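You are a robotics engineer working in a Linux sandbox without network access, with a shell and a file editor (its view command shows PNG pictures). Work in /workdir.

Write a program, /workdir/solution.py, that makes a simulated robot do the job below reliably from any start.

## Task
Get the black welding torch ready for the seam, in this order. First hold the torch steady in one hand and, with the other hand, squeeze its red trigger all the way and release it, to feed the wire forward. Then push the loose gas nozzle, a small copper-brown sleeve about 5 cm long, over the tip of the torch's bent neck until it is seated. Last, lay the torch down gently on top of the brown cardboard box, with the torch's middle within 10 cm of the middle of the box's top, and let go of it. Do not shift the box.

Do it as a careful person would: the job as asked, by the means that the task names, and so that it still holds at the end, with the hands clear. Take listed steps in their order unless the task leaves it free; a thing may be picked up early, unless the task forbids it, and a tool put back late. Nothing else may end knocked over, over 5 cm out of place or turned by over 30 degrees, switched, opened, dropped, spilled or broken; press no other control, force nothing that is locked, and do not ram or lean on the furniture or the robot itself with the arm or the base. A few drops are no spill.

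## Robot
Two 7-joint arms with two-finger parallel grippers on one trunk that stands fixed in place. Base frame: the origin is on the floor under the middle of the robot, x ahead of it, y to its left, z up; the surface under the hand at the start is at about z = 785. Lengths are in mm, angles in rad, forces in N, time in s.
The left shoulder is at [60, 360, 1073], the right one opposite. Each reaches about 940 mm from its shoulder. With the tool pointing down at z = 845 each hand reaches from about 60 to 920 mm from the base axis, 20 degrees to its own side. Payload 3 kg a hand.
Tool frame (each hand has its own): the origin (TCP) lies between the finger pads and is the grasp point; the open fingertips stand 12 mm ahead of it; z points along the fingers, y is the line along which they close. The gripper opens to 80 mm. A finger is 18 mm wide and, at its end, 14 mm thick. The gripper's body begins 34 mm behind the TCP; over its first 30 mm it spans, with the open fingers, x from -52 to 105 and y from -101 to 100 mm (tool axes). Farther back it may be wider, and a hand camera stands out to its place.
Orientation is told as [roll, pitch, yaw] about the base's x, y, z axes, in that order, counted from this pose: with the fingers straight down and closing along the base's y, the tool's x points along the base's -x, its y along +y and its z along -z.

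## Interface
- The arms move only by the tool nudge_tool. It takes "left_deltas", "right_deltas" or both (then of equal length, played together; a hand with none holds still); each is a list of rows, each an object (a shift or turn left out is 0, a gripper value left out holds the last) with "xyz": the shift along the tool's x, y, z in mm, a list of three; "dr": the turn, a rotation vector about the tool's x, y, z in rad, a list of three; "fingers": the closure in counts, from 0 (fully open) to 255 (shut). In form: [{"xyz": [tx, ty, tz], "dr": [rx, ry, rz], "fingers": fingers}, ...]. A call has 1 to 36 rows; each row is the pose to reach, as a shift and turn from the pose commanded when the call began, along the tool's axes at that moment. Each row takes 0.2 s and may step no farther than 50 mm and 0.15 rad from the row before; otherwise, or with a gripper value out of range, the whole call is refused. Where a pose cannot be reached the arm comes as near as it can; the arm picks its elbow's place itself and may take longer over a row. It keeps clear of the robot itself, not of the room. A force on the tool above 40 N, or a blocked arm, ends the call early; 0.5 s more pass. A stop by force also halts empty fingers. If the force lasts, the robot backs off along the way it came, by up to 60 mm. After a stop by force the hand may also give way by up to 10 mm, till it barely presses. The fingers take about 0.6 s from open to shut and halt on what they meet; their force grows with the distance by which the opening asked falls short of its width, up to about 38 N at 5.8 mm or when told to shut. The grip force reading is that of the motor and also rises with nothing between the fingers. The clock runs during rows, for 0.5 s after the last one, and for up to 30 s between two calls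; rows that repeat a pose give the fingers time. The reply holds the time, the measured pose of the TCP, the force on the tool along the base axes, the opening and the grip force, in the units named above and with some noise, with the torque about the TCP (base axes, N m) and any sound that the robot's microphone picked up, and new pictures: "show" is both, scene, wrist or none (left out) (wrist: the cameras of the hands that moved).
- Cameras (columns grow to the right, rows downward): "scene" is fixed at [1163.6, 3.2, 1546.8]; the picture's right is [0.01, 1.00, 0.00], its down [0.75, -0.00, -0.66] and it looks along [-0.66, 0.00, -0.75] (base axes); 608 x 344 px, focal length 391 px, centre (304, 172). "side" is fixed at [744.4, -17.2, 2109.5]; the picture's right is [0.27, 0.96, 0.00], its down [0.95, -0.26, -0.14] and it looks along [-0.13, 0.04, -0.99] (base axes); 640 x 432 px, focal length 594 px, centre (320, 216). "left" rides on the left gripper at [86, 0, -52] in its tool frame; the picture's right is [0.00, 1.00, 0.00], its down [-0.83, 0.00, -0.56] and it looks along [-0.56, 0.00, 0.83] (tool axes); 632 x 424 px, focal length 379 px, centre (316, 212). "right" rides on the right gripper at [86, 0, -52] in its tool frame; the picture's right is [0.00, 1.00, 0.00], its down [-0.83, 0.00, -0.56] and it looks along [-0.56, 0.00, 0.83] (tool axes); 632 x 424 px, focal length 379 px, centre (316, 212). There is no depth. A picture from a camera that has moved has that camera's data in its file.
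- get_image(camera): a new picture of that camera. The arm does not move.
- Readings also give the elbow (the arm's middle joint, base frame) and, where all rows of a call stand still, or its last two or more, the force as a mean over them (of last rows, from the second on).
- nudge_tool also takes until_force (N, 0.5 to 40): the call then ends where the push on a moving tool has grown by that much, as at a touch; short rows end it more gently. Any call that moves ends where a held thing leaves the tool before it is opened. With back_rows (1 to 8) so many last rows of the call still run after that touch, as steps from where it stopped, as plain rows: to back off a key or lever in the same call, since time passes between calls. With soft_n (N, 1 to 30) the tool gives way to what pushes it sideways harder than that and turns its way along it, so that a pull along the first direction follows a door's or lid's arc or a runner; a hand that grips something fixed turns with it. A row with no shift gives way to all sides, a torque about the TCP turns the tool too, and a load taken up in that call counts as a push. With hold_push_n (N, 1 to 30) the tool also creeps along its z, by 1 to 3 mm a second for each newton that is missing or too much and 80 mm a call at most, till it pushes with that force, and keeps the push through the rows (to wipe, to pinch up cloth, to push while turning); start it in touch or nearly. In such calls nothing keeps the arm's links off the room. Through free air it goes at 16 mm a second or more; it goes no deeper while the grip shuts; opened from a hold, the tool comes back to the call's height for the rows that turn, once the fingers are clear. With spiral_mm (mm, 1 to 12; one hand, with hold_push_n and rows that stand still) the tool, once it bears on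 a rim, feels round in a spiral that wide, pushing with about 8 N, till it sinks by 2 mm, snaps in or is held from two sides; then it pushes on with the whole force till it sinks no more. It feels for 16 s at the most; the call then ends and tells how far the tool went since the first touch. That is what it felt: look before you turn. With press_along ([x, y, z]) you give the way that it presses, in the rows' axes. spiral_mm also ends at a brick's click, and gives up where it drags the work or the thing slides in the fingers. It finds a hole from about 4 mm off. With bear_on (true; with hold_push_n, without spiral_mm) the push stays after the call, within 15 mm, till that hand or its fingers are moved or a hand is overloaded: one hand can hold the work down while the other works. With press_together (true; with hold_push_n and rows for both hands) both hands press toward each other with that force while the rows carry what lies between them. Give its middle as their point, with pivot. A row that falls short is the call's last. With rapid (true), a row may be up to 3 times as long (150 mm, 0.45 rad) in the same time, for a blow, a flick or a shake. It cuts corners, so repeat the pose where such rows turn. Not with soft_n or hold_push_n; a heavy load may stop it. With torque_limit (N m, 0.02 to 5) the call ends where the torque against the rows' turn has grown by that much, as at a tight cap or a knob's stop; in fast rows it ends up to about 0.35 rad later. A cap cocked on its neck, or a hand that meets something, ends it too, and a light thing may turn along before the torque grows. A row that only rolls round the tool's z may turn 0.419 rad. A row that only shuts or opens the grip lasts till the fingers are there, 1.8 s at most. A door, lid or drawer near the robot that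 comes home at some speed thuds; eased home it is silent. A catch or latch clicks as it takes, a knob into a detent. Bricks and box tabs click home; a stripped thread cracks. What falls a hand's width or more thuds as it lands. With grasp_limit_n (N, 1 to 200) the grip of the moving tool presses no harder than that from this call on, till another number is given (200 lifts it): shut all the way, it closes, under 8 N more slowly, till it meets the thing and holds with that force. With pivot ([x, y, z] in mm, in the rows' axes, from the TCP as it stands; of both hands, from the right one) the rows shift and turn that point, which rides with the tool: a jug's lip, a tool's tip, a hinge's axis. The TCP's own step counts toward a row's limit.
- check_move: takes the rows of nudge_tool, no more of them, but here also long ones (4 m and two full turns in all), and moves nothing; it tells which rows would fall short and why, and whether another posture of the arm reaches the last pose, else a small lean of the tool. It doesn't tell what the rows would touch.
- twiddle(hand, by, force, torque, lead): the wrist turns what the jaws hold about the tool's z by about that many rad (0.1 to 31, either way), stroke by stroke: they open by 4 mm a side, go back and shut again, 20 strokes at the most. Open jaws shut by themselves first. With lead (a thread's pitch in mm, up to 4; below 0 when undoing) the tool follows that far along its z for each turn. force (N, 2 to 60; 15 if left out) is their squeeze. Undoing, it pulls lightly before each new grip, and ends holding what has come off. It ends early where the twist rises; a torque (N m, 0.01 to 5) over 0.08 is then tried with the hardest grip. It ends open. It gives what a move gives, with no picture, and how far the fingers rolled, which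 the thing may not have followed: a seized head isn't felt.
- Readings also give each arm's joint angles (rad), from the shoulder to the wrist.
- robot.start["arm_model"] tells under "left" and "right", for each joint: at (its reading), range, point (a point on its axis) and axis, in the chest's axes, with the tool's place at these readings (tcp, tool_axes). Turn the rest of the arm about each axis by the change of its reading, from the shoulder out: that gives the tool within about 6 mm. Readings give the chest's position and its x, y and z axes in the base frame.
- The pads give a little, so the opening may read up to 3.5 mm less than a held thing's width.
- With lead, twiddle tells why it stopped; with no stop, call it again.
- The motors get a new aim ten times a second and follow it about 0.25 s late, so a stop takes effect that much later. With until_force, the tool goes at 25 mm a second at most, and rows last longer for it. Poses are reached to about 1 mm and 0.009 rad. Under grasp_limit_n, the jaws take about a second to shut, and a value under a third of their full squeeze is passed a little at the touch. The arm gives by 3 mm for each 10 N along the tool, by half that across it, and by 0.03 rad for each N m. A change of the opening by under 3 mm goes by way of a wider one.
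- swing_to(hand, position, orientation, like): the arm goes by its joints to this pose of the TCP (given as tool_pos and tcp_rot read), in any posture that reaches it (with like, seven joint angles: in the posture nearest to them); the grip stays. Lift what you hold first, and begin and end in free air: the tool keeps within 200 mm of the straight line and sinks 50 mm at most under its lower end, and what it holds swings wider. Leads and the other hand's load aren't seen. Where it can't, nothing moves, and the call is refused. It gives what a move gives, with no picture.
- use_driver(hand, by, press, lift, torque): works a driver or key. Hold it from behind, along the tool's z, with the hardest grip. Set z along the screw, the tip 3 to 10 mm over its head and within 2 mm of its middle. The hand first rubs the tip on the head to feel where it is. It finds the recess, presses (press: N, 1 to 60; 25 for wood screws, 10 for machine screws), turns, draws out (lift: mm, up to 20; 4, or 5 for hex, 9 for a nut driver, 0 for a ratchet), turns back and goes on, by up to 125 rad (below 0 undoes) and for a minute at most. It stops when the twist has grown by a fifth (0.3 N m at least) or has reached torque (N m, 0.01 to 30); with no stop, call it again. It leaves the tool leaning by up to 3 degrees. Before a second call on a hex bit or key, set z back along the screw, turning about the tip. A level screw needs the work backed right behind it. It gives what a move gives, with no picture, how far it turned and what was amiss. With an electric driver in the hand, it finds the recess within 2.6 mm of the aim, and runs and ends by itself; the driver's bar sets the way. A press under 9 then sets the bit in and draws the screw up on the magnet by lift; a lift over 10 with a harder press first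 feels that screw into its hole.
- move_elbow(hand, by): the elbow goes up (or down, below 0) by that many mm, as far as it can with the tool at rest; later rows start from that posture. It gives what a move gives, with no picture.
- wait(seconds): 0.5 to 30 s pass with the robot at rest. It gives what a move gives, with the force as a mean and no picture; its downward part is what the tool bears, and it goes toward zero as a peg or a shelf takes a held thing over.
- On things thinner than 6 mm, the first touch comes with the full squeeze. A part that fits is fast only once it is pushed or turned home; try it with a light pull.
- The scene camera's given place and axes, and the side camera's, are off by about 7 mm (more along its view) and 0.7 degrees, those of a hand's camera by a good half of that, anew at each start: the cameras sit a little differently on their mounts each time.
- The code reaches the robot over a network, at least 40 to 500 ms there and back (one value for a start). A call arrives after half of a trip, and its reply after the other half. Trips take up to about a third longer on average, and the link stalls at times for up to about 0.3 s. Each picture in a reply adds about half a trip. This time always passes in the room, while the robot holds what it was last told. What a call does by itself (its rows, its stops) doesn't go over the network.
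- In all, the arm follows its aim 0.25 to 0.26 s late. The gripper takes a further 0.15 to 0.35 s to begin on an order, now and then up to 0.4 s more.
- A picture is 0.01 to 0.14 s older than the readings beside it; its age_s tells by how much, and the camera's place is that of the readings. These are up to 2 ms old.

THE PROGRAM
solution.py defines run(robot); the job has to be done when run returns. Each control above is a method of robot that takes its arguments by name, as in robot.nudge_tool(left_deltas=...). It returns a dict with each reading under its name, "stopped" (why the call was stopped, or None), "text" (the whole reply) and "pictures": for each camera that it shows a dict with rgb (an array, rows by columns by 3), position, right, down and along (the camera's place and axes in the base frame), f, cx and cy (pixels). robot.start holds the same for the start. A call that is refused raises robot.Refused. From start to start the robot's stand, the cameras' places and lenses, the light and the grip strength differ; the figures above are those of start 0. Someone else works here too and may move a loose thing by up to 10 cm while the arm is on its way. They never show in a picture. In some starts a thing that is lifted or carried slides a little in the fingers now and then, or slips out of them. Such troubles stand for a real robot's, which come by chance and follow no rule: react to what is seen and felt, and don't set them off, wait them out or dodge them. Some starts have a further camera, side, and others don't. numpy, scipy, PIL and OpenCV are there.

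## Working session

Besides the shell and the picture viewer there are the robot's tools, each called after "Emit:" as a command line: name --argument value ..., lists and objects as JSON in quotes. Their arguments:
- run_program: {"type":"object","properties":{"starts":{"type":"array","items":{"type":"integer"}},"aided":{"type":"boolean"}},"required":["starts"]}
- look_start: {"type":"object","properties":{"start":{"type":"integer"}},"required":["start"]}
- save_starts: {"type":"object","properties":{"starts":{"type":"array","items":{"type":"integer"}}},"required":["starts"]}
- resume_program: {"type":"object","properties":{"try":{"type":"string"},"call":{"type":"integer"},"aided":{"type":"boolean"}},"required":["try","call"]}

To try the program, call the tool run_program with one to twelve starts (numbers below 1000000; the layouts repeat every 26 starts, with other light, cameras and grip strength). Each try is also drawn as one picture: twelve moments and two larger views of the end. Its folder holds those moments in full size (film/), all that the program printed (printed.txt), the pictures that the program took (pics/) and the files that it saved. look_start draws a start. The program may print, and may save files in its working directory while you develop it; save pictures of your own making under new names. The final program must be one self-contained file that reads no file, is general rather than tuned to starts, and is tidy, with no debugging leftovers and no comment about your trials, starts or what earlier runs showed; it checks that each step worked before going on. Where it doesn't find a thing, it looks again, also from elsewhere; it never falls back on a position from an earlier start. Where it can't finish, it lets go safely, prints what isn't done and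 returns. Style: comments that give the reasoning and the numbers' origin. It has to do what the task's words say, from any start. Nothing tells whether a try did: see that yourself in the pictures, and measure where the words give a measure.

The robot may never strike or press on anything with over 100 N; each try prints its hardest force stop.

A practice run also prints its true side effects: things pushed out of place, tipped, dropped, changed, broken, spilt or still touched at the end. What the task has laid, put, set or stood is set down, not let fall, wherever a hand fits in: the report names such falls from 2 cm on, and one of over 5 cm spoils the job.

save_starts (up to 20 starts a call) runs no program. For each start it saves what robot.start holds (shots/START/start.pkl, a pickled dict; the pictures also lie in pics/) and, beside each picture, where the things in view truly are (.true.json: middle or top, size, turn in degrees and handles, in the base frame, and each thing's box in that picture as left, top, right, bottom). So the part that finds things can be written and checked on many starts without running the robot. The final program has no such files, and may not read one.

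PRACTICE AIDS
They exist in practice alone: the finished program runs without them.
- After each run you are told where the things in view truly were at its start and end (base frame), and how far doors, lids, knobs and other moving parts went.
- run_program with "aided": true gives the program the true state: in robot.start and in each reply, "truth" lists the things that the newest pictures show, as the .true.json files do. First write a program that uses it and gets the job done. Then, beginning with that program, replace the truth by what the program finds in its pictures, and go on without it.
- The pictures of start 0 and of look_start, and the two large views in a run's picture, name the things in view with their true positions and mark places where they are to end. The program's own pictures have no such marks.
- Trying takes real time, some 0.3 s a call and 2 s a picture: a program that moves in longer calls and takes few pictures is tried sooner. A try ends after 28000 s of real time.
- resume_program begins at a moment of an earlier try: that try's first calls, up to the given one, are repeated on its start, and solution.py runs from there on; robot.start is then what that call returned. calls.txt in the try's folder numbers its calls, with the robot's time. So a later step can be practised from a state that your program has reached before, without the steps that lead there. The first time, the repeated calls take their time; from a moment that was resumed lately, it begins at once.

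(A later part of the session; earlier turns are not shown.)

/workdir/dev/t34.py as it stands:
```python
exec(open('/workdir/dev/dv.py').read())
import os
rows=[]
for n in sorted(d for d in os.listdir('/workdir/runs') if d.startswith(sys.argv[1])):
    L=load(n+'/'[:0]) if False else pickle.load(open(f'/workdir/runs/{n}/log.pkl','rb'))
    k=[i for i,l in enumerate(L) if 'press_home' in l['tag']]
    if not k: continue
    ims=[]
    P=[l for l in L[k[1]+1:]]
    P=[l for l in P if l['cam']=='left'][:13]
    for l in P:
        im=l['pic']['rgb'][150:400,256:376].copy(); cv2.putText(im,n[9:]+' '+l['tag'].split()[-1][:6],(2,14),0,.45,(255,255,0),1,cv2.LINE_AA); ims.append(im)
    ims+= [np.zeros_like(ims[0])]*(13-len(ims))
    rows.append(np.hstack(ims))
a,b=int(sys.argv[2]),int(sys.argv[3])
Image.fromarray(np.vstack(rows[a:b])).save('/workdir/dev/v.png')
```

View /workdir/dev/v.png

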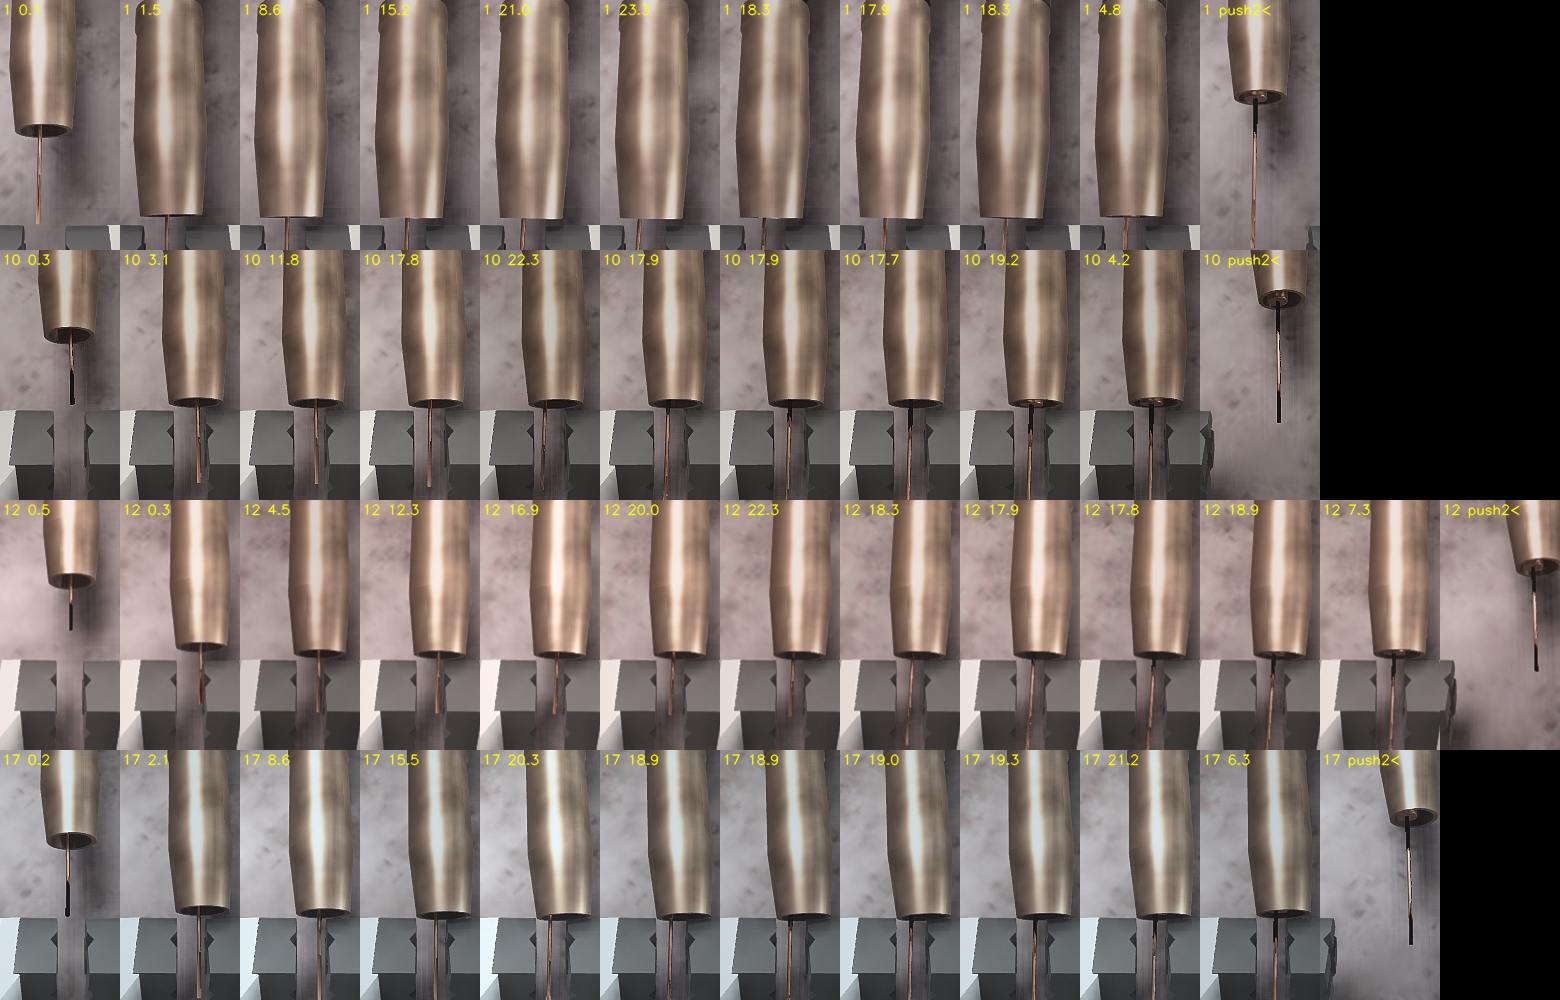

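```bash
cd /workdir && cat dev/p6_*.py
```

```text
# ------------------------------------------------------------------------------- the job

TABLE = 785.0  # the task's figure; the survey measures it
# Where each hand surveys the bench, and from where: distance, yaw, pitch, roll, and the
# shift of the aim.  The wide spread of yaws and tilts is what pins down a camera's seat.
SURVEY_MIDDLE = {"left": np.array([600.0, 190.0, TABLE]), "right": np.array([560.0, -110.0, TABLE])}
SURVEY_VIEWS = [(400, 0.0, 0.55, 0.0, 0, 0), (288, -1.29, -0.2, 0.2, 60, -80), (286, 1.3, -0.2, -0.19, 31, 80)]
SURVEY_LAST = {"left": (398, -0.64, 0.7, 0.45, -60, -78), "right": (420, -0.15, -0.1, 0.0, 160, 0)}
# Aims for a search of the bench: x from the table's edge, y toward the hand's own side.
SWEEP = [(120, 200), (120, 0), (280, 200), (120, 400), (280, 400), (280, 0), (120, -180)]
OPEN_STRIP = 300.0  # so far from its edge the bench is free; farther in, workpieces stand about

TORCH_MIDDLE = np.array([4.0, 33.0, 0.0])  # of the box round the torch, in its frame
BALANCE = -66.0                # the torch balances here on its x, with the cable hanging from it
# For the trigger both hands come from above.  Leaning apart by 15 degrees each, they
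# clear each other from 83 mm on, and their cameras still clear the neck and the cable.
APART = np.radians(15)
HOLD_AT = -108.0
SQUEEZED = (39.0, 46.8)        # handle and trigger are 48.5 mm wide, and 46 or less with the trigger at its stop
TIP_HEADING = np.radians(130)  # for the nozzle; more would bring the tip to the table's edge, less strain the cable
WAITING = 135.0                # for the mouth, on the tip's axis: from there the camera sees the whole tip
SEATED = COLLAR + 5            # a mouth seen nearer than this is against the collar
NO_LOAD = 4.0                  # a push that meets less than this, a few times the noise, has missed
FIRM_GRIP = 23.0               # the pads pass on about as much push as they squeeze, and the bead takes 24 N
NOZZLE_GRIP = 18.0             # from the narrow end, where the taper ends
SLANT = np.radians(30)         # of the fingers to the nozzle's axis; keeps the hand off the table when that is level
# The nozzle's pose in the tool's frame with its narrow end against the fingertips' upper edges.
BEFORE_FINGERTIPS = Pose(np.array([9.0, 0.0, 12.0]), turn(SLANT * Y))
# On the carton the torch gets the heading to which the stiff cable would turn it anyway.
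# The point of its frame that comes over the top's middle leaves the torch's middle 50 mm
# from there and its balance 45 mm inside the edge, with the cable short of the bracket.
CARTON_HEADING, OVER_MIDDLE = np.radians(80), np.array([-14.0, -14.0, 0.0])


class Lost(Trouble):
    """A search of the whole bench did not show a thing."""


def over(direction, camera):
    """Tool axes for a grasp from above across a rod, with the camera toward one end."""
    return axes(direction * direction[2] - Z, camera * direction)


def opening_at(at):
    """For the handle 6 mm to spare on each side, for the thinner neck 8."""
    return 48 if at < 0 else 30


def face(torch):
    """Which side of a lying torch is up: +1 if its neck bends to the left, else -1."""
    return np.sign(torch.R[2, 2])


def lying_torch(point, at, angle, up):
    """The level torch with this heading that has a point of its own frame at a place."""
    R = axes(up * Z, level(angle))
    return Pose(at - R @ point, R)


def flat(torch, point):
    """The torch made level about a point of its own frame."""
    return lying_torch(point, torch.at(point), heading(torch.R[:, 0]), face(torch))


def standing(nozzle):
    return abs(nozzle.R[2, 2]) > 0.9


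def slant_of(held):
    """The angle between the fingers and the nozzle that they hold."""
    return np.arctan2(held.R[0, 2], held.R[2, 2])


def on_tip(torch, held, s):
    """The left tool's pose that has the nozzle on the tip's axis, with its mouth at s."""
    return nozzle_on(torch, s) * held.inverse()


def beside_tip(torch, held, s):
    """Like on_tip, but 50 mm off the axis, on the side away from the table's edge."""
    pose = on_tip(torch, held, s)
    return pose.shifted(50 * np.sign(pose.R[0, 1]) * pose.R[:, 1] + 5 * Z)


class Job:
    def __init__(self, robot):
        readings = dict(robot.start)
        self.left = Hand(robot, readings, "left", 1, np.radians(-200))
        self.right = Hand(robot, readings, "right", -1, np.radians(-115))
        self.table = self.edge = None
        self.torch = self.nozzle = self.carton = None  # their poses, where last seen
        self.mouth = np.inf   # how far out on the tip's axis the nozzle's mouth was last seen
        self.blocked = False  # whether something was in the way of the usual grasp on the nozzle
        self.setbacks = 0     # after each one the hands look from slightly other places
        self.feeds = 0
        self.wire_fed = self.nozzle_offered = self.pushed_home = self.seated = self.laid_down = False

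    def next_step(self):
        """Looks how things stand, which also checks the step before.  None when all is done."""
        if self.table is None:
            return self.survey
        self.seek_carton()
        self.seek_torch()
        if self.nozzle_offered and not self.seated:
            self.check_tip()
        if self.seated:  # a torch that slipped and fell onto the carton is laid down anew
            return None if self.laid_down and self.on_carton() else self.lay_on_carton
        if not self.workable(self.torch, 1):
            return self.lay_out
        return self.fit_nozzle if self.wire_fed else self.feed_wire

    def not_done(self):
        steps = [("feeding the wire", self.wire_fed), ("seating the nozzle", self.seated),
                 ("laying the torch on the box", False)]
        return ", ".join(name for name, done in steps if not done)

    # ---- looking

    def survey(self):
        """Calibrates both hand cameras, and finds the table's height and its near edge."""
        self.park()
        found, elsewhere = [], 30 * min(self.setbacks, 3) * level(2.0 * self.setbacks)
        for hand in (self.left, self.right):
            middle, side = SURVEY_MIDDLE[hand.name] + elsewhere, hand.side
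            views = [hand.look(aim_camera(middle + [dx, dy * side, 0], far, tool_axes(yaw * side, pitch, roll * side)))
                     for far, yaw, pitch, roll, dx, dy in SURVEY_VIEWS + [SURVEY_LAST[hand.name]]]
            hand.mount, table, spots = calibrate(views, middle, TABLE)
            say('mount', hand.mount * [1, 1, 1, 1000, 1000, 1000], table, len(spots))
            if len(spots) < 150:
                raise Trouble(f"the {hand.name} camera finds too little on the table to go by")
            found.append((table, np.sort(spots[:, 0])[2]))
            if hand is self.left:
                self.nozzle, _ = find_standing_nozzle(views, table)
                hand.park()
        self.table, self.edge = found[0][0], min(edge for _, edge in found)
        self.carton, _ = find_carton(views, self.table)
        self.torch, _ = find_torch(views, self.table, LEVEL)
        say('survey', self.table, self.edge, self.nozzle and self.nozzle.p, self.carton.p, self.torch and self.torch.p)

    def two_views(self, hand, aim, distance):
        """From the shoulder's side, and the more slanted the farther off the aim is."""
        away = aim - hand.shoulder
        slant = np.clip((np.linalg.norm(away[:2]) - 650) / 600, 0, 0.45)
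        yaw, views = heading(away) / 2 + 0.15 * np.sin(2.0 * self.setbacks), []
        for aside, pitch in ((-0.5, 0.3), (0.5, 0.0)):
            pose = aim_camera(aim, distance, tool_axes(yaw + aside * hand.side, pitch - slant))
            pose = pose.shifted(max(self.table + 150 - pose.p[2], 0) * Z)  # over the carton, with the torch on it
            stopped = hand.move(pose, fingers=OPEN)  # any pose near it will do
            if stopped:
                raise Trouble(stopped)
            views.append(hand.look())
        return views

    def seek(self, hand, what, find, least, last, middle, distance):
        """Looks where a thing was last seen, then all over the bench.

        A fit must score at least `least`, which lies between what the thing gets and what
        its best look-alike on the bench does.  A thing at the rim of a picture is easily
        misjudged, so it counts as found only where the camera was aimed at its middle.
        """
        aims = [np.array([self.edge + x, y * hand.side, self.table]) for x, y in SWEEP]
        doubtful = []
        if last:
            aims = [last.at(middle)] + sorted(aims, key=lambda aim: np.linalg.norm(aim - last.p))
        for aim in aims:
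            for _ in range(3):
                aim[0] = np.clip(aim[0], self.edge, self.edge + 380)  # the bench ends at a frame
                pose, sure = find(self.two_views(hand, aim, distance))
                say('seek', what, pose and pose.p, pose and eul(pose.R), sure)
                if sure < 0.85 * least:
                    break
                if np.linalg.norm(pose.at(middle)[:2] - aim[:2]) < 50:
                    if sure >= least:
                        return pose
                    doubtful.append((pose, sure))
                    break
                aim = pose.at(middle)
        if not doubtful:
            raise Lost(f"the {what} is not to be seen")
        return max(doubtful, key=lambda fit: fit[1])[0]  # the close look before the grasp will tell

    def seek_carton(self):
        self.carton = self.seek(self.right, "carton", lambda views: find_carton(views, self.table), 0.55,
                                self.carton, -CARTON_HEIGHT * Z, 420)

    def seek_torch(self):
        def find(views):
            fits = [find_torch(views, self.table, LEVEL)]
            if self.seated:
                fits.append(find_torch(views, self.carton.p[2], OVERHANGING))
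            return max(fits, key=lambda fit: fit[1])

        self.torch = self.seek(self.right, "torch", find, 0.48, self.torch, np.array([15.0, 15.0, -15.0]), 330)

    def seek_nozzle(self):
        def find(views):
            upright = find_standing_nozzle(views, self.table)
            return upright if upright[1] > 0.8 else max(
                upright, find_lying_nozzle(views, self.table, self.torch), key=lambda fit: fit[1])

        self.nozzle = self.seek(self.left, "nozzle", find, 0.75, self.nozzle, NOZZLE_MIDDLE, 250)

    def see_mouth(self, views, torch):
        """Notes whether the nozzle is on the tip, and how far."""
        nozzle = find_nozzle_on_tip(views, torch)
        self.mouth = mouth_at(torch, nozzle) if nozzle else np.inf
        self.nozzle = nozzle or self.nozzle

    def check_tip(self):
        """Whether the nozzle is seated, on the tip part of the way, or gone."""
        self.right.park()
        views = self.two_views(self.left, self.torch.at(tip_line(75)), 240)
        self.see_mouth(views, self.torch)
        self.seated = self.pushed_home and self.mouth < SEATED  # pictures can't tell the last 2 mm
        if self.mouth > HOLDER_END:  # one that lies just before the tip looks much like one that hangs from it
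            lying, sure = find_lying_nozzle(views, self.table, self.torch)
            if sure > 0.75:
                ends = self.torch.local(lying.at([0 * Z, NOZZLE_LENGTH * Z])) - KNEE
                if abs(ends @ np.cross(Z, TIP_AXIS)).max() > 10:
                    self.nozzle, self.mouth = lying, np.inf

    def measure_held_torch(self, held):
        """The torch can turn in the fingers, mostly about the line along which they close.

        Returns its pose in the right tool's frame, and the left camera's views.
        """
        guess, grip = self.right.pose * held, held.inverse().p
        aim = guess.at([60, 20, 0])
        yaw = heading(aim - [400, 500, 0])  # from the left arm's side of the bench
        views = [self.left.look(aim_camera(aim, 320, tool_axes(yaw + aside, -0.4))) for aside in (0.35, -0.35)]
        pose = search(TORCH, views, guess, grip, [8, 1.5, 3, 0.06, 0.2, 0.03], (8, 4, 2))
        pose, _ = refine(TORCH, views, pose, grip, [8, 2, 3, 0.06, 0.15, 0.03])
        sure = rate(TORCH, views, pose)
        say('held', (guess.inverse() * pose).at(grip) - grip, eul(guess.R.T @ pose.R), sure)
        if sure < 0.42:
            raise Trouble("the torch is not to be seen in the hand")
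        return self.right.pose.inverse() * pose, views

    # ---- keeping clear

    def room(self, points, *things):
        """The least distance of points from the carton and from things given as (shape, pose)."""
        beyond = abs(self.carton.local(points) + CARTON_HEIGHT / 2 * Z) - [CARTON_HALF, CARTON_HALF, CARTON_HEIGHT / 2]
        gaps = [np.linalg.norm(np.maximum(beyond, 0), axis=1) + np.minimum(beyond.max(1), 0)]
        gaps += [cdist(points, pose.at(shape.centre)) - shape.radius for shape, pose in things if pose]
        return min(gap.min() for gap in gaps)

    def ground(self, torch):
        """The level on which the torch lies."""
        return self.carton.p[2] if torch.p[2] > self.carton.p[2] else self.table

    def park(self):
        for hand in sorted((self.left, self.right), key=lambda hand: -hand.pose.p[2]):
            hand.park()

    # ---- taking and putting down

    def feel_down(self, hand, goal, **options):
        """Goes down with a light touch, since the program knows only the torch, the nozzle and the carton."""
        if hand.move(goal, until_force=7, **options) and hand.gap(goal) > 4:
            if hand is self.left:  # the two ways to take the nozzle are then tried by turns
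                self.blocked = not self.blocked
            raise Trouble(f"the {hand.name} hand met something on its way down")

    def take(self, hand, grasp, opening, widths, what):
        """From just over a grasp: down, and shut on a thing of known width."""
        above = grasp.shifted(-22 * grasp.R[:, 2])
        self.feel_down(hand, above, step=15, fingers=closure(opening))
        if hand.gap(above) > 2:
            hand.go(above, within=2, until_force=7)
        self.feel_down(hand, grasp, step=5)
        if not widths[0] < hand.grip(SHUT) < widths[1]:
            raise Trouble(f"the {hand.name} hand shut to {hand.width} mm, which is not the {what}")
        hand.taken_at = hand.pose

    def release(self, hand):
        """Opens by 16 mm, draws the fingers back along themselves, and rises."""
        hand.grip(closure(hand.width + 16))
        hand.taken_at = None
        hand.move(hand.pose.shifted(-30 * hand.pose.R[:, 2]), step=10)
        hand.move(hand.pose.shifted(100 * Z), step=30)

    def touch_down(self, hand, goal):
        """Lowers what a hand holds till it rests, which should be at the goal."""
        if not hand.move(goal.shifted(12 * Z), step=10, until_force=8):
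            hand.move(hand.pose.shifted((goal.p[2] - 8 - hand.pose.p[2]) * Z), step=2, until_force=5)
        say('touch', hand.pose.p - goal.p)

    def let_go(self):
        """Puts back whatever the hands hold, and takes them out of the way."""
< truncated lines 291-474 >
...ons = self.left, self.nozzle, []
        middle, torch = nozzle.at(NOZZLE_MIDDLE), (TORCH, self.torch)
        for yaw in heading(nozzle.R[:, 2]) + np.radians(np.arange(0, 360, 15)):
            for pitch, roll in np.radians([(0, 0), (20, 0), (33, 0), (-20, 0), (0, 15), (0, -15), (20, 15), (20, -15)]):
                R = tool_axes(yaw, pitch, roll)
                slant = abs(R[:, 1] @ nozzle.R[:, 2])
                if 0.55 < slant < 0.96:
                    continue
                opening = 66 if slant > 0.9 else 26 + 24 * slant  # end to end, or across
                fingers = finger_points(opening)
                grasp = Pose(middle, R)
                grasp = grasp.shifted(max(self.table + 2.5 - grasp.at(fingers)[:, 2].min(), 0) * Z)
                outline = grasp.at(np.vstack([HAND_BODY, fingers]))
                room = self.room(outline, torch)
                awkward = abs(pitch) + 4 * abs(roll) + 3 * slant + abs(wrap(yaw)) / 4  # weighed against mm of room
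                awkward += max(outline[:, 0].max() - self.edge - OPEN_STRIP, 0) / 10
                options.append((min(room, 8) - awkward, room, grasp, opening))
        _, room, grasp, opening = max(options, key=lambda option: option[0])
        say('free nozzle', grasp.p, eul(grasp.R @ DOWN), room, opening)
        if room < 0:
            raise Trouble("there is no room for the hand at the nozzle")
        self.take_nozzle(grasp, opening, (48, 56) if opening > 60 else (13, 21))
        spots = [np.array([self.edge + x, middle[1] + y, middle[2]]) for x in (140, 170) for y in range(-100, 301, 20)]
        spot = max(spots, key=lambda at: min(self.room(at[None], torch), 130) - np.linalg.norm(at - middle) / 10)
        place = left.pose.shifted(spot - middle)
        self.carry(place)
        self.touch_down(left, place)
        self.nozzle, self.blocked = nozzle.shifted(spot - middle), False
        self.release(left)

    def fetch_nozzle(self):
        """Picks up the nozzle and brings it level before the tip.  Returns its pose in the tool's frame."""
        left, hanging = self.left, self.mouth < np.inf
        outline = np.vstack([HAND_BODY, finger_points(36)])  # 9 mm to spare on each side of the nozzle
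        for _ in range(2):
            if not hanging:
                self.seek_nozzle()
            grasps = self.nozzle_grasps()
            rooms = [self.room(grasp.at(outline), (TORCH, self.torch), (WIRE, self.torch)) for grasp in grasps]
            say('nozzle rooms', np.round(rooms))
            if hanging or max(rooms) > 2 and not self.blocked:
                break
            self.free_nozzle()
        else:
            raise Trouble("there is no room for the hand at the nozzle")
        self.take_nozzle(grasps[np.argmax(np.minimum(rooms, 15))], 36, (14.5, 20))
        # The fingers centre the nozzle and lay its axis along their pads.
        held = left.pose.inverse() * self.nozzle
        mouth = unit(held.R[:, 2] * [1, 0, 1])
        held = Pose(held.at(NOZZLE_GRIP * Z) * [1, 0, 1] - NOZZLE_GRIP * mouth, axes(mouth, X))
        if hanging:
            left.go(left.pose.shifted((WAITING - self.mouth) * self.torch.R @ TIP_AXIS), step=5)
            left.taken_at, self.mouth = left.pose, np.inf
        self.approach_tip(held)
        return held

    def approach_tip(self, held):
        """Tilts the hand first and turns it last; the direct way would flip the wrist into a joint's end."""
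        left, goal = self.left, beside_tip(self.raised(self.torch), held, WAITING)
        yaw, lean = yaw_and_lean(goal.R)
        if left.pose.p[0] > self.edge + OPEN_STRIP - 60:  # the wide hand turns in the open
            self.carry(left.pose.shifted((self.edge + OPEN_STRIP - 110 - left.pose.p[0]) * X))
        if standing(left.pose * held):
            self.carry(Pose(left.pose.p, tool_axes(left.yaw)))
        self.carry(Pose(goal.p, turn((yaw - 1.05) * Z) @ turn(lean) @ DOWN))
        self.carry(goal)
        say('waiting', left.reading('joint angles'))

    def raised(self, torch):
        """The torch tilted about its handle's rear till the left hand clears the table with the nozzle."""
        rear, ahead = torch.at([-125 * X, tip_line(150)])
        along = level(heading(torch.R[:, 0]))
        return torch.turned((self.table + 48 - ahead[2]) / np.dot(ahead - rear, along) * np.cross(along, Z), rear)

    def measure_held_nozzle(self, held, view, missed):
        """One picture gives the mouth's height to some 4 mm, the grasp to 2 unless it has slid since."""
        left, grip, mouth = self.left, NOZZLE_GRIP * Z, NOZZLE_LENGTH * Z
        guess = left.pose * held
        pose = find_held_nozzle(view, guess, grip)
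        if pose is None or left.width < 13:
            raise Trouble("the nozzle is not to be seen in the fingers")
        say('wide fit', guess.local(pose.at(mouth)) - mouth, eul(guess.R.T @ pose.R))
        if not missed and np.all(abs(guess.local(pose.at(mouth)) - mouth) < [5, 3, 3.5]):
            pose, _ = refine(NOZZLE, [view], pose, grip, [1, 0.3, 4, 0.01, 0.02, 0.001], guess)
        say('held nozzle', guess.local(pose.at(53 * Z)) - 53 * Z, eul(guess.R.T @ pose.R), left.width)
        return left.pose.inverse() * pose

    def measure_tip(self, neck, held, missed):
        """Raises the tip, and looks at it from the side and from straight ahead.

        Returns the torch's pose in the right tool's frame and the nozzle's in the left one's.
        """
        left, right = self.left, self.right
        # The steeper the hand, the higher and nearer it has to come to have the whole tip in view.
        steep = max(slant_of(held) - SLANT, 0)
        for _ in range(4):
            right.go(self.raised(right.pose * neck) * neck.inverse(), step=6, swing=0.04, within=3)
            guess, grip = right.pose * neck, neck.inverse().p
            views = [left.look(place(guess, held, WAITING - 40 * steep).shifted(55 * steep * Z), step=15)
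                     for place in (beside_tip, on_tip)]
            held = self.measure_held_nozzle(held, views[-1], missed)
            pose = search(TIP, views, guess, grip, [3, 2, 2, 0.12, 0.03, 0.03], (8, 4, 2))  # it may roll in the fingers
            pose, sure = refine(TIP, views, pose, grip, [4, 3, 3, 0.15, 0.04, 0.04], guess)
            say('tip', pose.at(tip_line(70)) - guess.at(tip_line(70)), eul(guess.R.T @ pose.R), sure, pose.at(tip_line(150)))
            neck = right.pose.inverse() * pose
            if sure > 0.6 and pose.at(tip_line(150))[2] > self.table + 38:
                # The wire gives way to any touch.  Before the nozzle is on, it can be fed anew.
                if not wire_shows(views[0], pose) and self.feeds < 3:
                    self.wire_fed = False
                    raise Trouble("the wire has been pushed back")
                return neck, held
        raise Trouble("the torch's tip is not to be seen at rest")

    def push(self, torch, held, depths, drift=0.0):
        """Pushes the nozzle toward the collar, then eases off.  Returns whether it snapped home, and if it missed.

        It rubs with 18 N and has to pass a bead at 24 N, so over 32 N it is at its stop.  The
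        two arms and grips give by 0.8 mm or more for each newton, so the hand aims beyond
        the collar: by each of the depths in turn.  On its way it drifts by that share toward
        the outside of the neck's bend.
        """
        left, out = self.left, torch.R @ TIP_AXIS
        back = out - drift * torch.R @ np.cross(TIP_AXIS, Z)
        left.heard, reached = "", COLLAR - mouth_at(torch, left.pose * held)
        for depth in depths:
            stopped = left.move(left.pose.shifted((reached - depth) * back), step=2.5, until_force=27)
            reached, load = depth, left.force() @ out
            say('push', depth, load, mouth_at(torch, left.pose * held), left.heard)
            self.pushed_home = "snap" in left.heard or load > 32
            if self.right.width < 10:
                raise Trouble("the torch slipped out of the fingers")
            if self.pushed_home or load < NO_LOAD:
                break
        left.move(left.pose.shifted(0.8 * load * back), step=4)
        snapped = "snap" in left.heard
        return snapped, load < NO_LOAD and not (snapped or stopped)  # after a stop the hand has given way by itself

    def slide_on(self, neck, held):
        """Over the tip and the holder's shoulder, with a light touch, and then home."""
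        left, right = self.left, self.right
        for attempt in range(3):
            neck, held = self.measure_tip(neck, held, attempt > 0)
            torch = right.pose * neck
            if on_tip(torch, held, COLLAR).at(HAND_BODY)[:, 2].min() < self.table + 3:
                spot = np.append(left.taken_at.p[:2], self.table + NOZZLE_LENGTH)
                left.taken_at = Pose(spot, tool_axes(0.5)) * held.inverse()  # to be stood up there, and taken anew
                raise Trouble("the nozzle has tilted too far in the fingers")
            left.go(on_tip(torch, held, WAITING), step=8)  # from there on the wire runs inside the nozzle
            left.go(on_tip(torch, held, TIP_END + 8), step=5, within=1)
            # A firm grip pushes home in one go, before the nozzle can creep in the fingers.  A weak one
            # only sets it on: sliding along the nozzle, the hand would push the wire back.
            depth = 24 if left.reading("grip_force") > FIRM_GRIP else 5
            place, left.taken_at, self.nozzle_offered = left.taken_at, None, True
            stopped = left.move(on_tip(torch, held, HOLDER_END - 8), step=2.5, until_force=10)
            say('entered', mouth_at(torch, left.pose * held), stopped)
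            if left.width < 10:
                raise Trouble("the nozzle slipped out of the fingers")
            if not stopped or mouth_at(torch, left.pose * held) < HOLDER_END - 6:
                snapped, missed = self.push(torch, held, [depth])
                if not missed:
                    left.grip(closure(30))
                    return neck, snapped
            left.go(on_tip(torch, held, WAITING), step=5)
            left.taken_at = place
        raise Trouble("the nozzle does not go over the tip")

    def press_home(self, neck):
        """Where the grip is too weak to take the nozzle past the bead, the fingertips press on its end."""
        left, torch, held = self.left, self.right.pose * neck, BEFORE_FINGERTIPS
        behind = on_tip(torch, held, HOLDER_END + 12)
        aside = behind.shifted(20 * Z - 35 * np.sign(behind.R[0, 1]) * behind.R[:, 1])  # tells the nozzle's height
        left.go(Pose(behind.p, left.pose.R), step=10, fingers=closure(40))
        self.see_mouth([left.look(pose, step=10) for pose in (behind, aside)], torch)
        left.go(behind, step=10)
        if self.mouth > HOLDER_END - 2:
            raise Trouble("the nozzle does not hold on the tip")
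        torch = torch.shifted(self.nozzle.p - nozzle_on(torch, self.mouth).p)
        say('press at', self.nozzle.at(NOZZLE_MIDDLE), [t['centre'] for t in left.readings.get('truth', []) if t['name'] == 'gas nozzle'])
        left.go(on_tip(torch, held, HOLDER_END + 6), step=8, within=1.5, fingers=closure(8))  # the wire passes between
        # In short steps: a push that lasts after the snap can wrench the torch out of a weak grip.  Pressed
        # on, the tip gives by some 5 mm to the side; if the hand didn't follow, the nozzle would cock.
        if not self.push(torch, held, range(9, 43, 3), drift=0.12)[0]:
            raise Trouble("the nozzle did not snap home")

    def fit_nozzle(self):
        left, right = self.left, self.right
        right.park()
        stuck = self.mouth < HOLDER_END - 2  # then it holds by itself, and only needs pressing home
        held = BEFORE_FINGERTIPS if stuck else self.fetch_nozzle()
        if stuck:
            left.go(Pose(left.pose.p, tool_axes(TIP_HEADING - 1.05, 1.0)))
            self.approach_tip(held)
        neck = self.take_torch(85 if slant_of(held) < 0.8 else 70)  # a steeper left hand needs more room
        if stuck:
            right.go(self.raised(right.pose * neck) * neck.inverse(), step=6, swing=0.04, within=3)
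            snapped = False
        else:
            neck, snapped = self.slide_on(neck, held)
        if not snapped:
            self.press_home(neck)
        self.release(left)
        left.park()
        self.touch_down(right, right.taken_at)
        self.release(right)

    # ---- third step: onto the carton

    def on_carton(self):
        """The task allows the torch's middle 100 mm from the top's; 20 are kept in hand."""
        middle = self.carton.local(self.torch.at(TORCH_MIDDLE))
        say('middle on the carton', middle)
        return np.linalg.norm(middle[:2]) < 80 and abs(middle[2] - TORCH_AXIS_HEIGHT) < 15

    def lay_on_carton(self):
        def place():
            return lying_torch(OVER_MIDDLE, self.carton.p + TORCH_AXIS_HEIGHT * Z, CARTON_HEADING, face(self.torch))

        self.laid_down = False
        self.left.park()
        # Upright, the tool gets 805 mm from the shoulder at that height.  Leaning it brings
        # the wrist, 200 mm behind the fingers, nearer; 55 mm are kept in hand for levelling.
        far = np.linalg.norm((place().at(BALANCE * X) - self.right.shoulder)[:2])
        held = self.take_torch(aside=-max(far - 750, 0) / 200)
        for _ in range(3):
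            goal = place()
            held, views = self.carry_torch(held, goal)
            carton, sure = find_carton(views, self.table)  # someone may have moved it meanwhile
            say('carton again', carton.p - self.carton.p, sure)
            if sure < 0.5 or np.linalg.norm(carton.p - self.carton.p) < 20:
                self.set_torch_down(held, goal)
                self.laid_down = True
                self.right.park()
                return
            self.carton = carton
            self.left.park()
        raise Trouble("the carton does not stay in its place")


def run(robot):
    job = Job(robot)
    patience = 25  # a slip or a missed grasp is worth many tries, a search of the whole bench only two
    try:
        while patience > 0:
            try:
                step = job.next_step()
                say('STEP', step and step.__name__)
                if step is None:
                    job.park()
                    print("The wire is fed, the nozzle is seated and the torch lies on the box.")
                    return
                patience -= 0.25
                step()
            except (Trouble, robot.Refused) as trouble:
                print(f"Trying again: {trouble}"[:140])
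                say('TROUBLE', trouble)
                job.setbacks += 1
                patience -= 11 if isinstance(trouble, Lost) else 0.75
                job.let_go()
    except (Trouble, robot.Refused) as trouble:
        print(f"Cannot go on: {trouble}")
    print("Not done:", job.not_done())
```

```bash
cd /workdir && python3 dev/t34.py 045 4 8; sed -n 288,476p dev/p6_*.py
```

```text
    def let_go(self):
        """Puts back whatever the hands hold, and takes them out of the way."""
        for hand in (self.left, self.right):
            place = hand.taken_at
            try:
                if place and hand.width > 5:
                    if hand is self.left:
                        self.carry(place)
                    else:
                        height = max(place.p[2] + 20, hand.pose.p[2])
                        hand.move(Pose(np.append(place.p[:2], height), place.R), step=15, swing=0.08)
                    self.touch_down(hand, place)
            except Trouble as trouble:
                print(f"While putting back: {trouble}")
            if hand.pose.p[2] < (self.table or TABLE) + 200:
                self.release(hand)
            hand.taken_at = None
        self.park()

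    def across(self, torch, at, back=0.0, aside=0.0, wanted=5.0):
        """A grasp across the torch that leans back and aside, and the room that it leaves.

        The lean aside changes by no more than it takes to keep the wide gripper off the carton.
        """
        along, fingers, options = torch.R[:, 0], finger_points(opening_at(at)), []
        ground = self.ground(torch)
        for lean in sorted(np.radians(range(-20, 21, 2)), key=lambda lean: abs(lean - aside)):
            grasp = Pose(torch.at(at * X), turn(lean * along) @ over(along, -1) @ turn(-back * Y))
            grasp = grasp.shifted(max(ground + 2.5 - grasp.at(fingers)[:, 2].min(), 0) * Z)
            options.append((grasp, self.room(grasp.at(np.vstack([HAND_BODY, fingers])))))
            if options[-1][1] >= wanted or ground > self.table:
                break
        return max(options, key=lambda option: option[1])

    def take_torch(self, at=BALANCE, back=0.0, aside=0.0):
        """With the right hand, by the handle or the neck.  Returns the torch's pose in the tool's frame."""
        grasp, room = self.across(self.torch, at, back, aside)
        if room < 1:
            raise Trouble("there is no room for the hand at the torch")
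        # A last look before the grasp: someone may have moved the torch meanwhile.
        view = self.right.look(grasp.shifted(-100 * grasp.R[:, 2]), fingers=OPEN)
        seen, sure = fit_lying_torch([view], self.torch, LEVEL)
        say('check', self.torch.local(seen.p), eul(self.torch.R.T @ seen.R), sure, 'room', room, self.right.reading('joint angles'))
        if sure < 0.42 or np.linalg.norm(seen.at(at * X) - self.torch.at(at * X)) > 6:
            raise Trouble("the torch is no longer where it was")
        widths = (31, 40) if at < 0 else (10.5, 16)  # the handle is 35 mm thick, the neck 13
        self.take(self.right, grasp, opening_at(at), widths, "torch")
        return self.right.pose.inverse() * self.torch

    def carry_torch(self, held, goal):
        """To 45 mm over the goal.  Returns how the torch then sits in the hand, and the views that show it."""
        right = self.right
        above = (goal * held.inverse()).shifted(45 * Z)
        height = max(right.pose.p[2] + 45 * (right.gap(right.taken_at) < 5), above.p[2])
        right.go(Pose(np.append(right.pose.p[:2], height), right.pose.R), step=10)
        right.go(Pose(np.append(above.p[:2], height), above.R), step=20, swing=0.08)
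        return self.measure_held_torch(held)

    def set_torch_down(self, held, goal):
        self.left.park()
        tool = goal * held.inverse()
        # If the nose has sunk in the fingers, the camera would touch first; the table then levels the torch.
        excess = max(np.arcsin(-tool.R[2, 0]) - APART - 0.03, 0)
        self.touch_down(self.right, Pose(tool.p, tool.R @ turn(excess * Y)))
        if self.right.width < 10:
            raise Trouble("the torch slipped out of the fingers")
        if self.right.pose.p[2] > tool.p[2] + 25:
            raise Trouble("the torch met something on its way down")
        self.torch = goal
        self.release(self.right)

    # ---- before the first two steps: where both hands can work on the torch

    def workable(self, torch, spare):
        """Whether the tip points to the left arm, the cable rests on the table and the right hand has room.

        With the handle's rear less than 100 mm from the edge the cable's loop slides off,
        and its weight then rolls the torch harder (0.27 N m) than a grasp on the neck holds.
        """
        rear, tip = torch.at([-180 * X, tip_line(TIP_END)])
        return (rear[0] > self.edge + 95 + 2 * spare and tip[0] > self.edge + 50 + 2 * spare
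                and abs(wrap(heading(torch.R @ TIP_AXIS) - TIP_HEADING)) < 0.6 and abs(torch.R[2, 2]) > 0.9
                and abs(torch.p[2] - self.table - TORCH_AXIS_HEIGHT) < 8
                and all(self.across(torch, at, wanted=spare)[1] >= spare for at in (HOLD_AT, BALANCE, 70, 85)))

    def lay_out(self):
        up, was, options = face(self.torch), self.torch.at(BALANCE * X), []
        for angle in TIP_HEADING - up * BEND + np.radians([0, 5, 10, 20] if up > 0 else [0, -15, -30]):
            for x in self.edge + np.arange(100, 141, 5):
                for y in was[1] + np.arange(-200, 201, 20):
                    torch = lying_torch(BALANCE * X, np.array([x, y, self.table + TORCH_AXIS_HEIGHT]), angle, up)
                    # The farther the tip is from the table's edge, the safer a nozzle that slips.
                    options.append((abs(y - was[1]) - 2 * torch.at(tip_line(TIP_END))[0], torch))
        for _, goal in sorted(options, key=lambda option: option[0]):
            if self.room(goal.at(TORCH.centre), (NOZZLE, self.nozzle)) > 45 and self.workable(goal, 10):
                say('work pose', goal.at(BALANCE * X), eul(goal.R))
                held, _ = self.carry_torch(self.take_torch(), goal)
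                self.set_torch_down(held, goal)
                return
        raise Trouble("there is no room to lay the torch")

    # ---- first step: the trigger

    def feed_wire(self):
        left, right = self.left, self.right
        goal = flat(self.torch, BALANCE * X)
        held = self.take_torch(HOLD_AT, APART)
        # Held so far back, the nose sinks by some 10 degrees, and the wire would run into the table.
        for _ in range(4):
            held, _ = self.carry_torch(held, goal)
            torch = right.pose * held
            say('wire height', torch.at(tip_line(TIP_END + 100))[2] - self.table)
            if torch.at(tip_line(TIP_END + 100))[2] > self.table + 30:
                break
        else:
            raise Trouble("the torch does not stay level in the fingers")
        R = axes(-face(torch) * torch.R[:, 2], torch.R[:, 0]) @ turn(-APART * Y)
        for at in range(-32, -16, 2):  # as far from the trigger's hinge as the other hand allows
            grasp = Pose(torch.at([at, 6, 3 * face(torch)]), R)  # midway across handle and trigger
            if cdist(grasp.at(HAND_BODY), right.pose.at(HAND_BODY)).min() > 7:
                break
        else:
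            raise Trouble("the right hand is too near the trigger")
        clear = grasp.shifted(-70 * R[:, 2] + 20 * torch.R[:, 0])
        left.go(clear, step=25, within=3)
        left.go(grasp, step=6, within=2, until_force=6)
        left.heard = ""
        left.play([{"fingers": SHUT}])
        squeezed = left.width
        left.grip(OPEN)
        say('squeeze', at, left.heard, squeezed)
        left.go(clear, step=20)
        if "click" not in left.heard or not SQUEEZED[0] < squeezed < SQUEEZED[1]:
            raise Trouble(f"the trigger did not click at its stop; the fingers shut to {squeezed} mm")
        self.wire_fed, self.feeds = True, self.feeds + 1
        self.set_torch_down(held, goal)

    # ---- second step: the nozzle

    def carry(self, goal):
        """Takes the nozzle to a place over the goal, as low as the torch and the carton allow.

        Should it slip out, it then has little way to fall and to roll.
        """
        left, torch = self.left, (TORCH, self.torch)
        start, (pose_at, _) = left.pose, left.way(goal)
        way = [pose_at(share) for share in np.linspace(0, 1, 15)]
        for height in self.table + np.arange(50, 160, 10):
            poses = [Pose(np.append(pose.p[:2], height), pose.R) for pose in way]
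            if all(self.room(pose.at(HAND_BODY), torch) > 10 and
                   self.room(pose.p[None], torch) > 40 for pose in poses):  # the nozzle reaches 36 mm from the TCP
                break
        if abs(height - start.p[2]) > 5:
            left.go(poses[0], step=10)
        self.nozzle = Pose(np.append(poses[7].p[:2], self.table), DOWN)  # where to look for it first
        left.go(poses[-1], step=15, swing=0.08)

    def nozzle_grasps(self):
        """Grasps that let the hand later push the nozzle on level, close over the table.

        The fingers slant to the nozzle's axis, with the camera on the mouth's side: by 30
        degrees if it stands; by 57 if it lies, which is all that the table allows.
        """
        at, mouth = self.nozzle.at(NOZZLE_GRIP * Z), self.nozzle.R[:, 2]
        if standing(self.nozzle):
            return [Pose(at, tool_axes(yaw, -SLANT)) for yaw in np.radians([30, 0, -30, 60, -60, -90, -120])]
        return [Pose(np.append(at[:2], max(at[2], self.table + 16.5)), tool_axes(heading(-mouth), np.radians(33)))]

    def take_nozzle(self, grasp, opening, widths):
        left, was = self.left, self.nozzle
        left.go(grasp.shifted(140 * Z), fingers=closure(max(opening, 60)))
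        self.feel_down(left, grasp.shifted(-60 * grasp.R[:, 2]), step=20)
        view = left.look()
        if self.mouth == np.inf:
            view.hide(TORCH, self.torch)
        spread = [3, 3, 0.3, 0.003, 0.003, 0.003] if standing(was) else [0.3, 3, 3, 0.05, 0.005, 0.001]
        pose, sure = refine(NOZZLE, [view], was, NOZZLE_MIDDLE, spread)
        say('nozzle check', pose.p - was.p, sure, left.reading('joint angles'))
        if sure < 0.55:  # someone may have moved it meanwhile
            raise Trouble("the nozzle is no longer where it was")
        self.nozzle = pose
        self.take(left, grasp.shifted(pose.at(NOZZLE_GRIP * Z) - was.at(NOZZLE_GRIP * Z)), opening, widths, "nozzle")

    def free_nozzle(self):
        """Takes a nozzle that is too near other things any way it can, and puts it in the open."""
        left, nozzle, options = self.left, self.nozzle, []
        middle, torch = nozzle.at(NOZZLE_MIDDLE), (TORCH, self.torch)
        for yaw in heading(nozzle.R[:, 2]) + np.radians(np.arange(0, 360, 15)):
```

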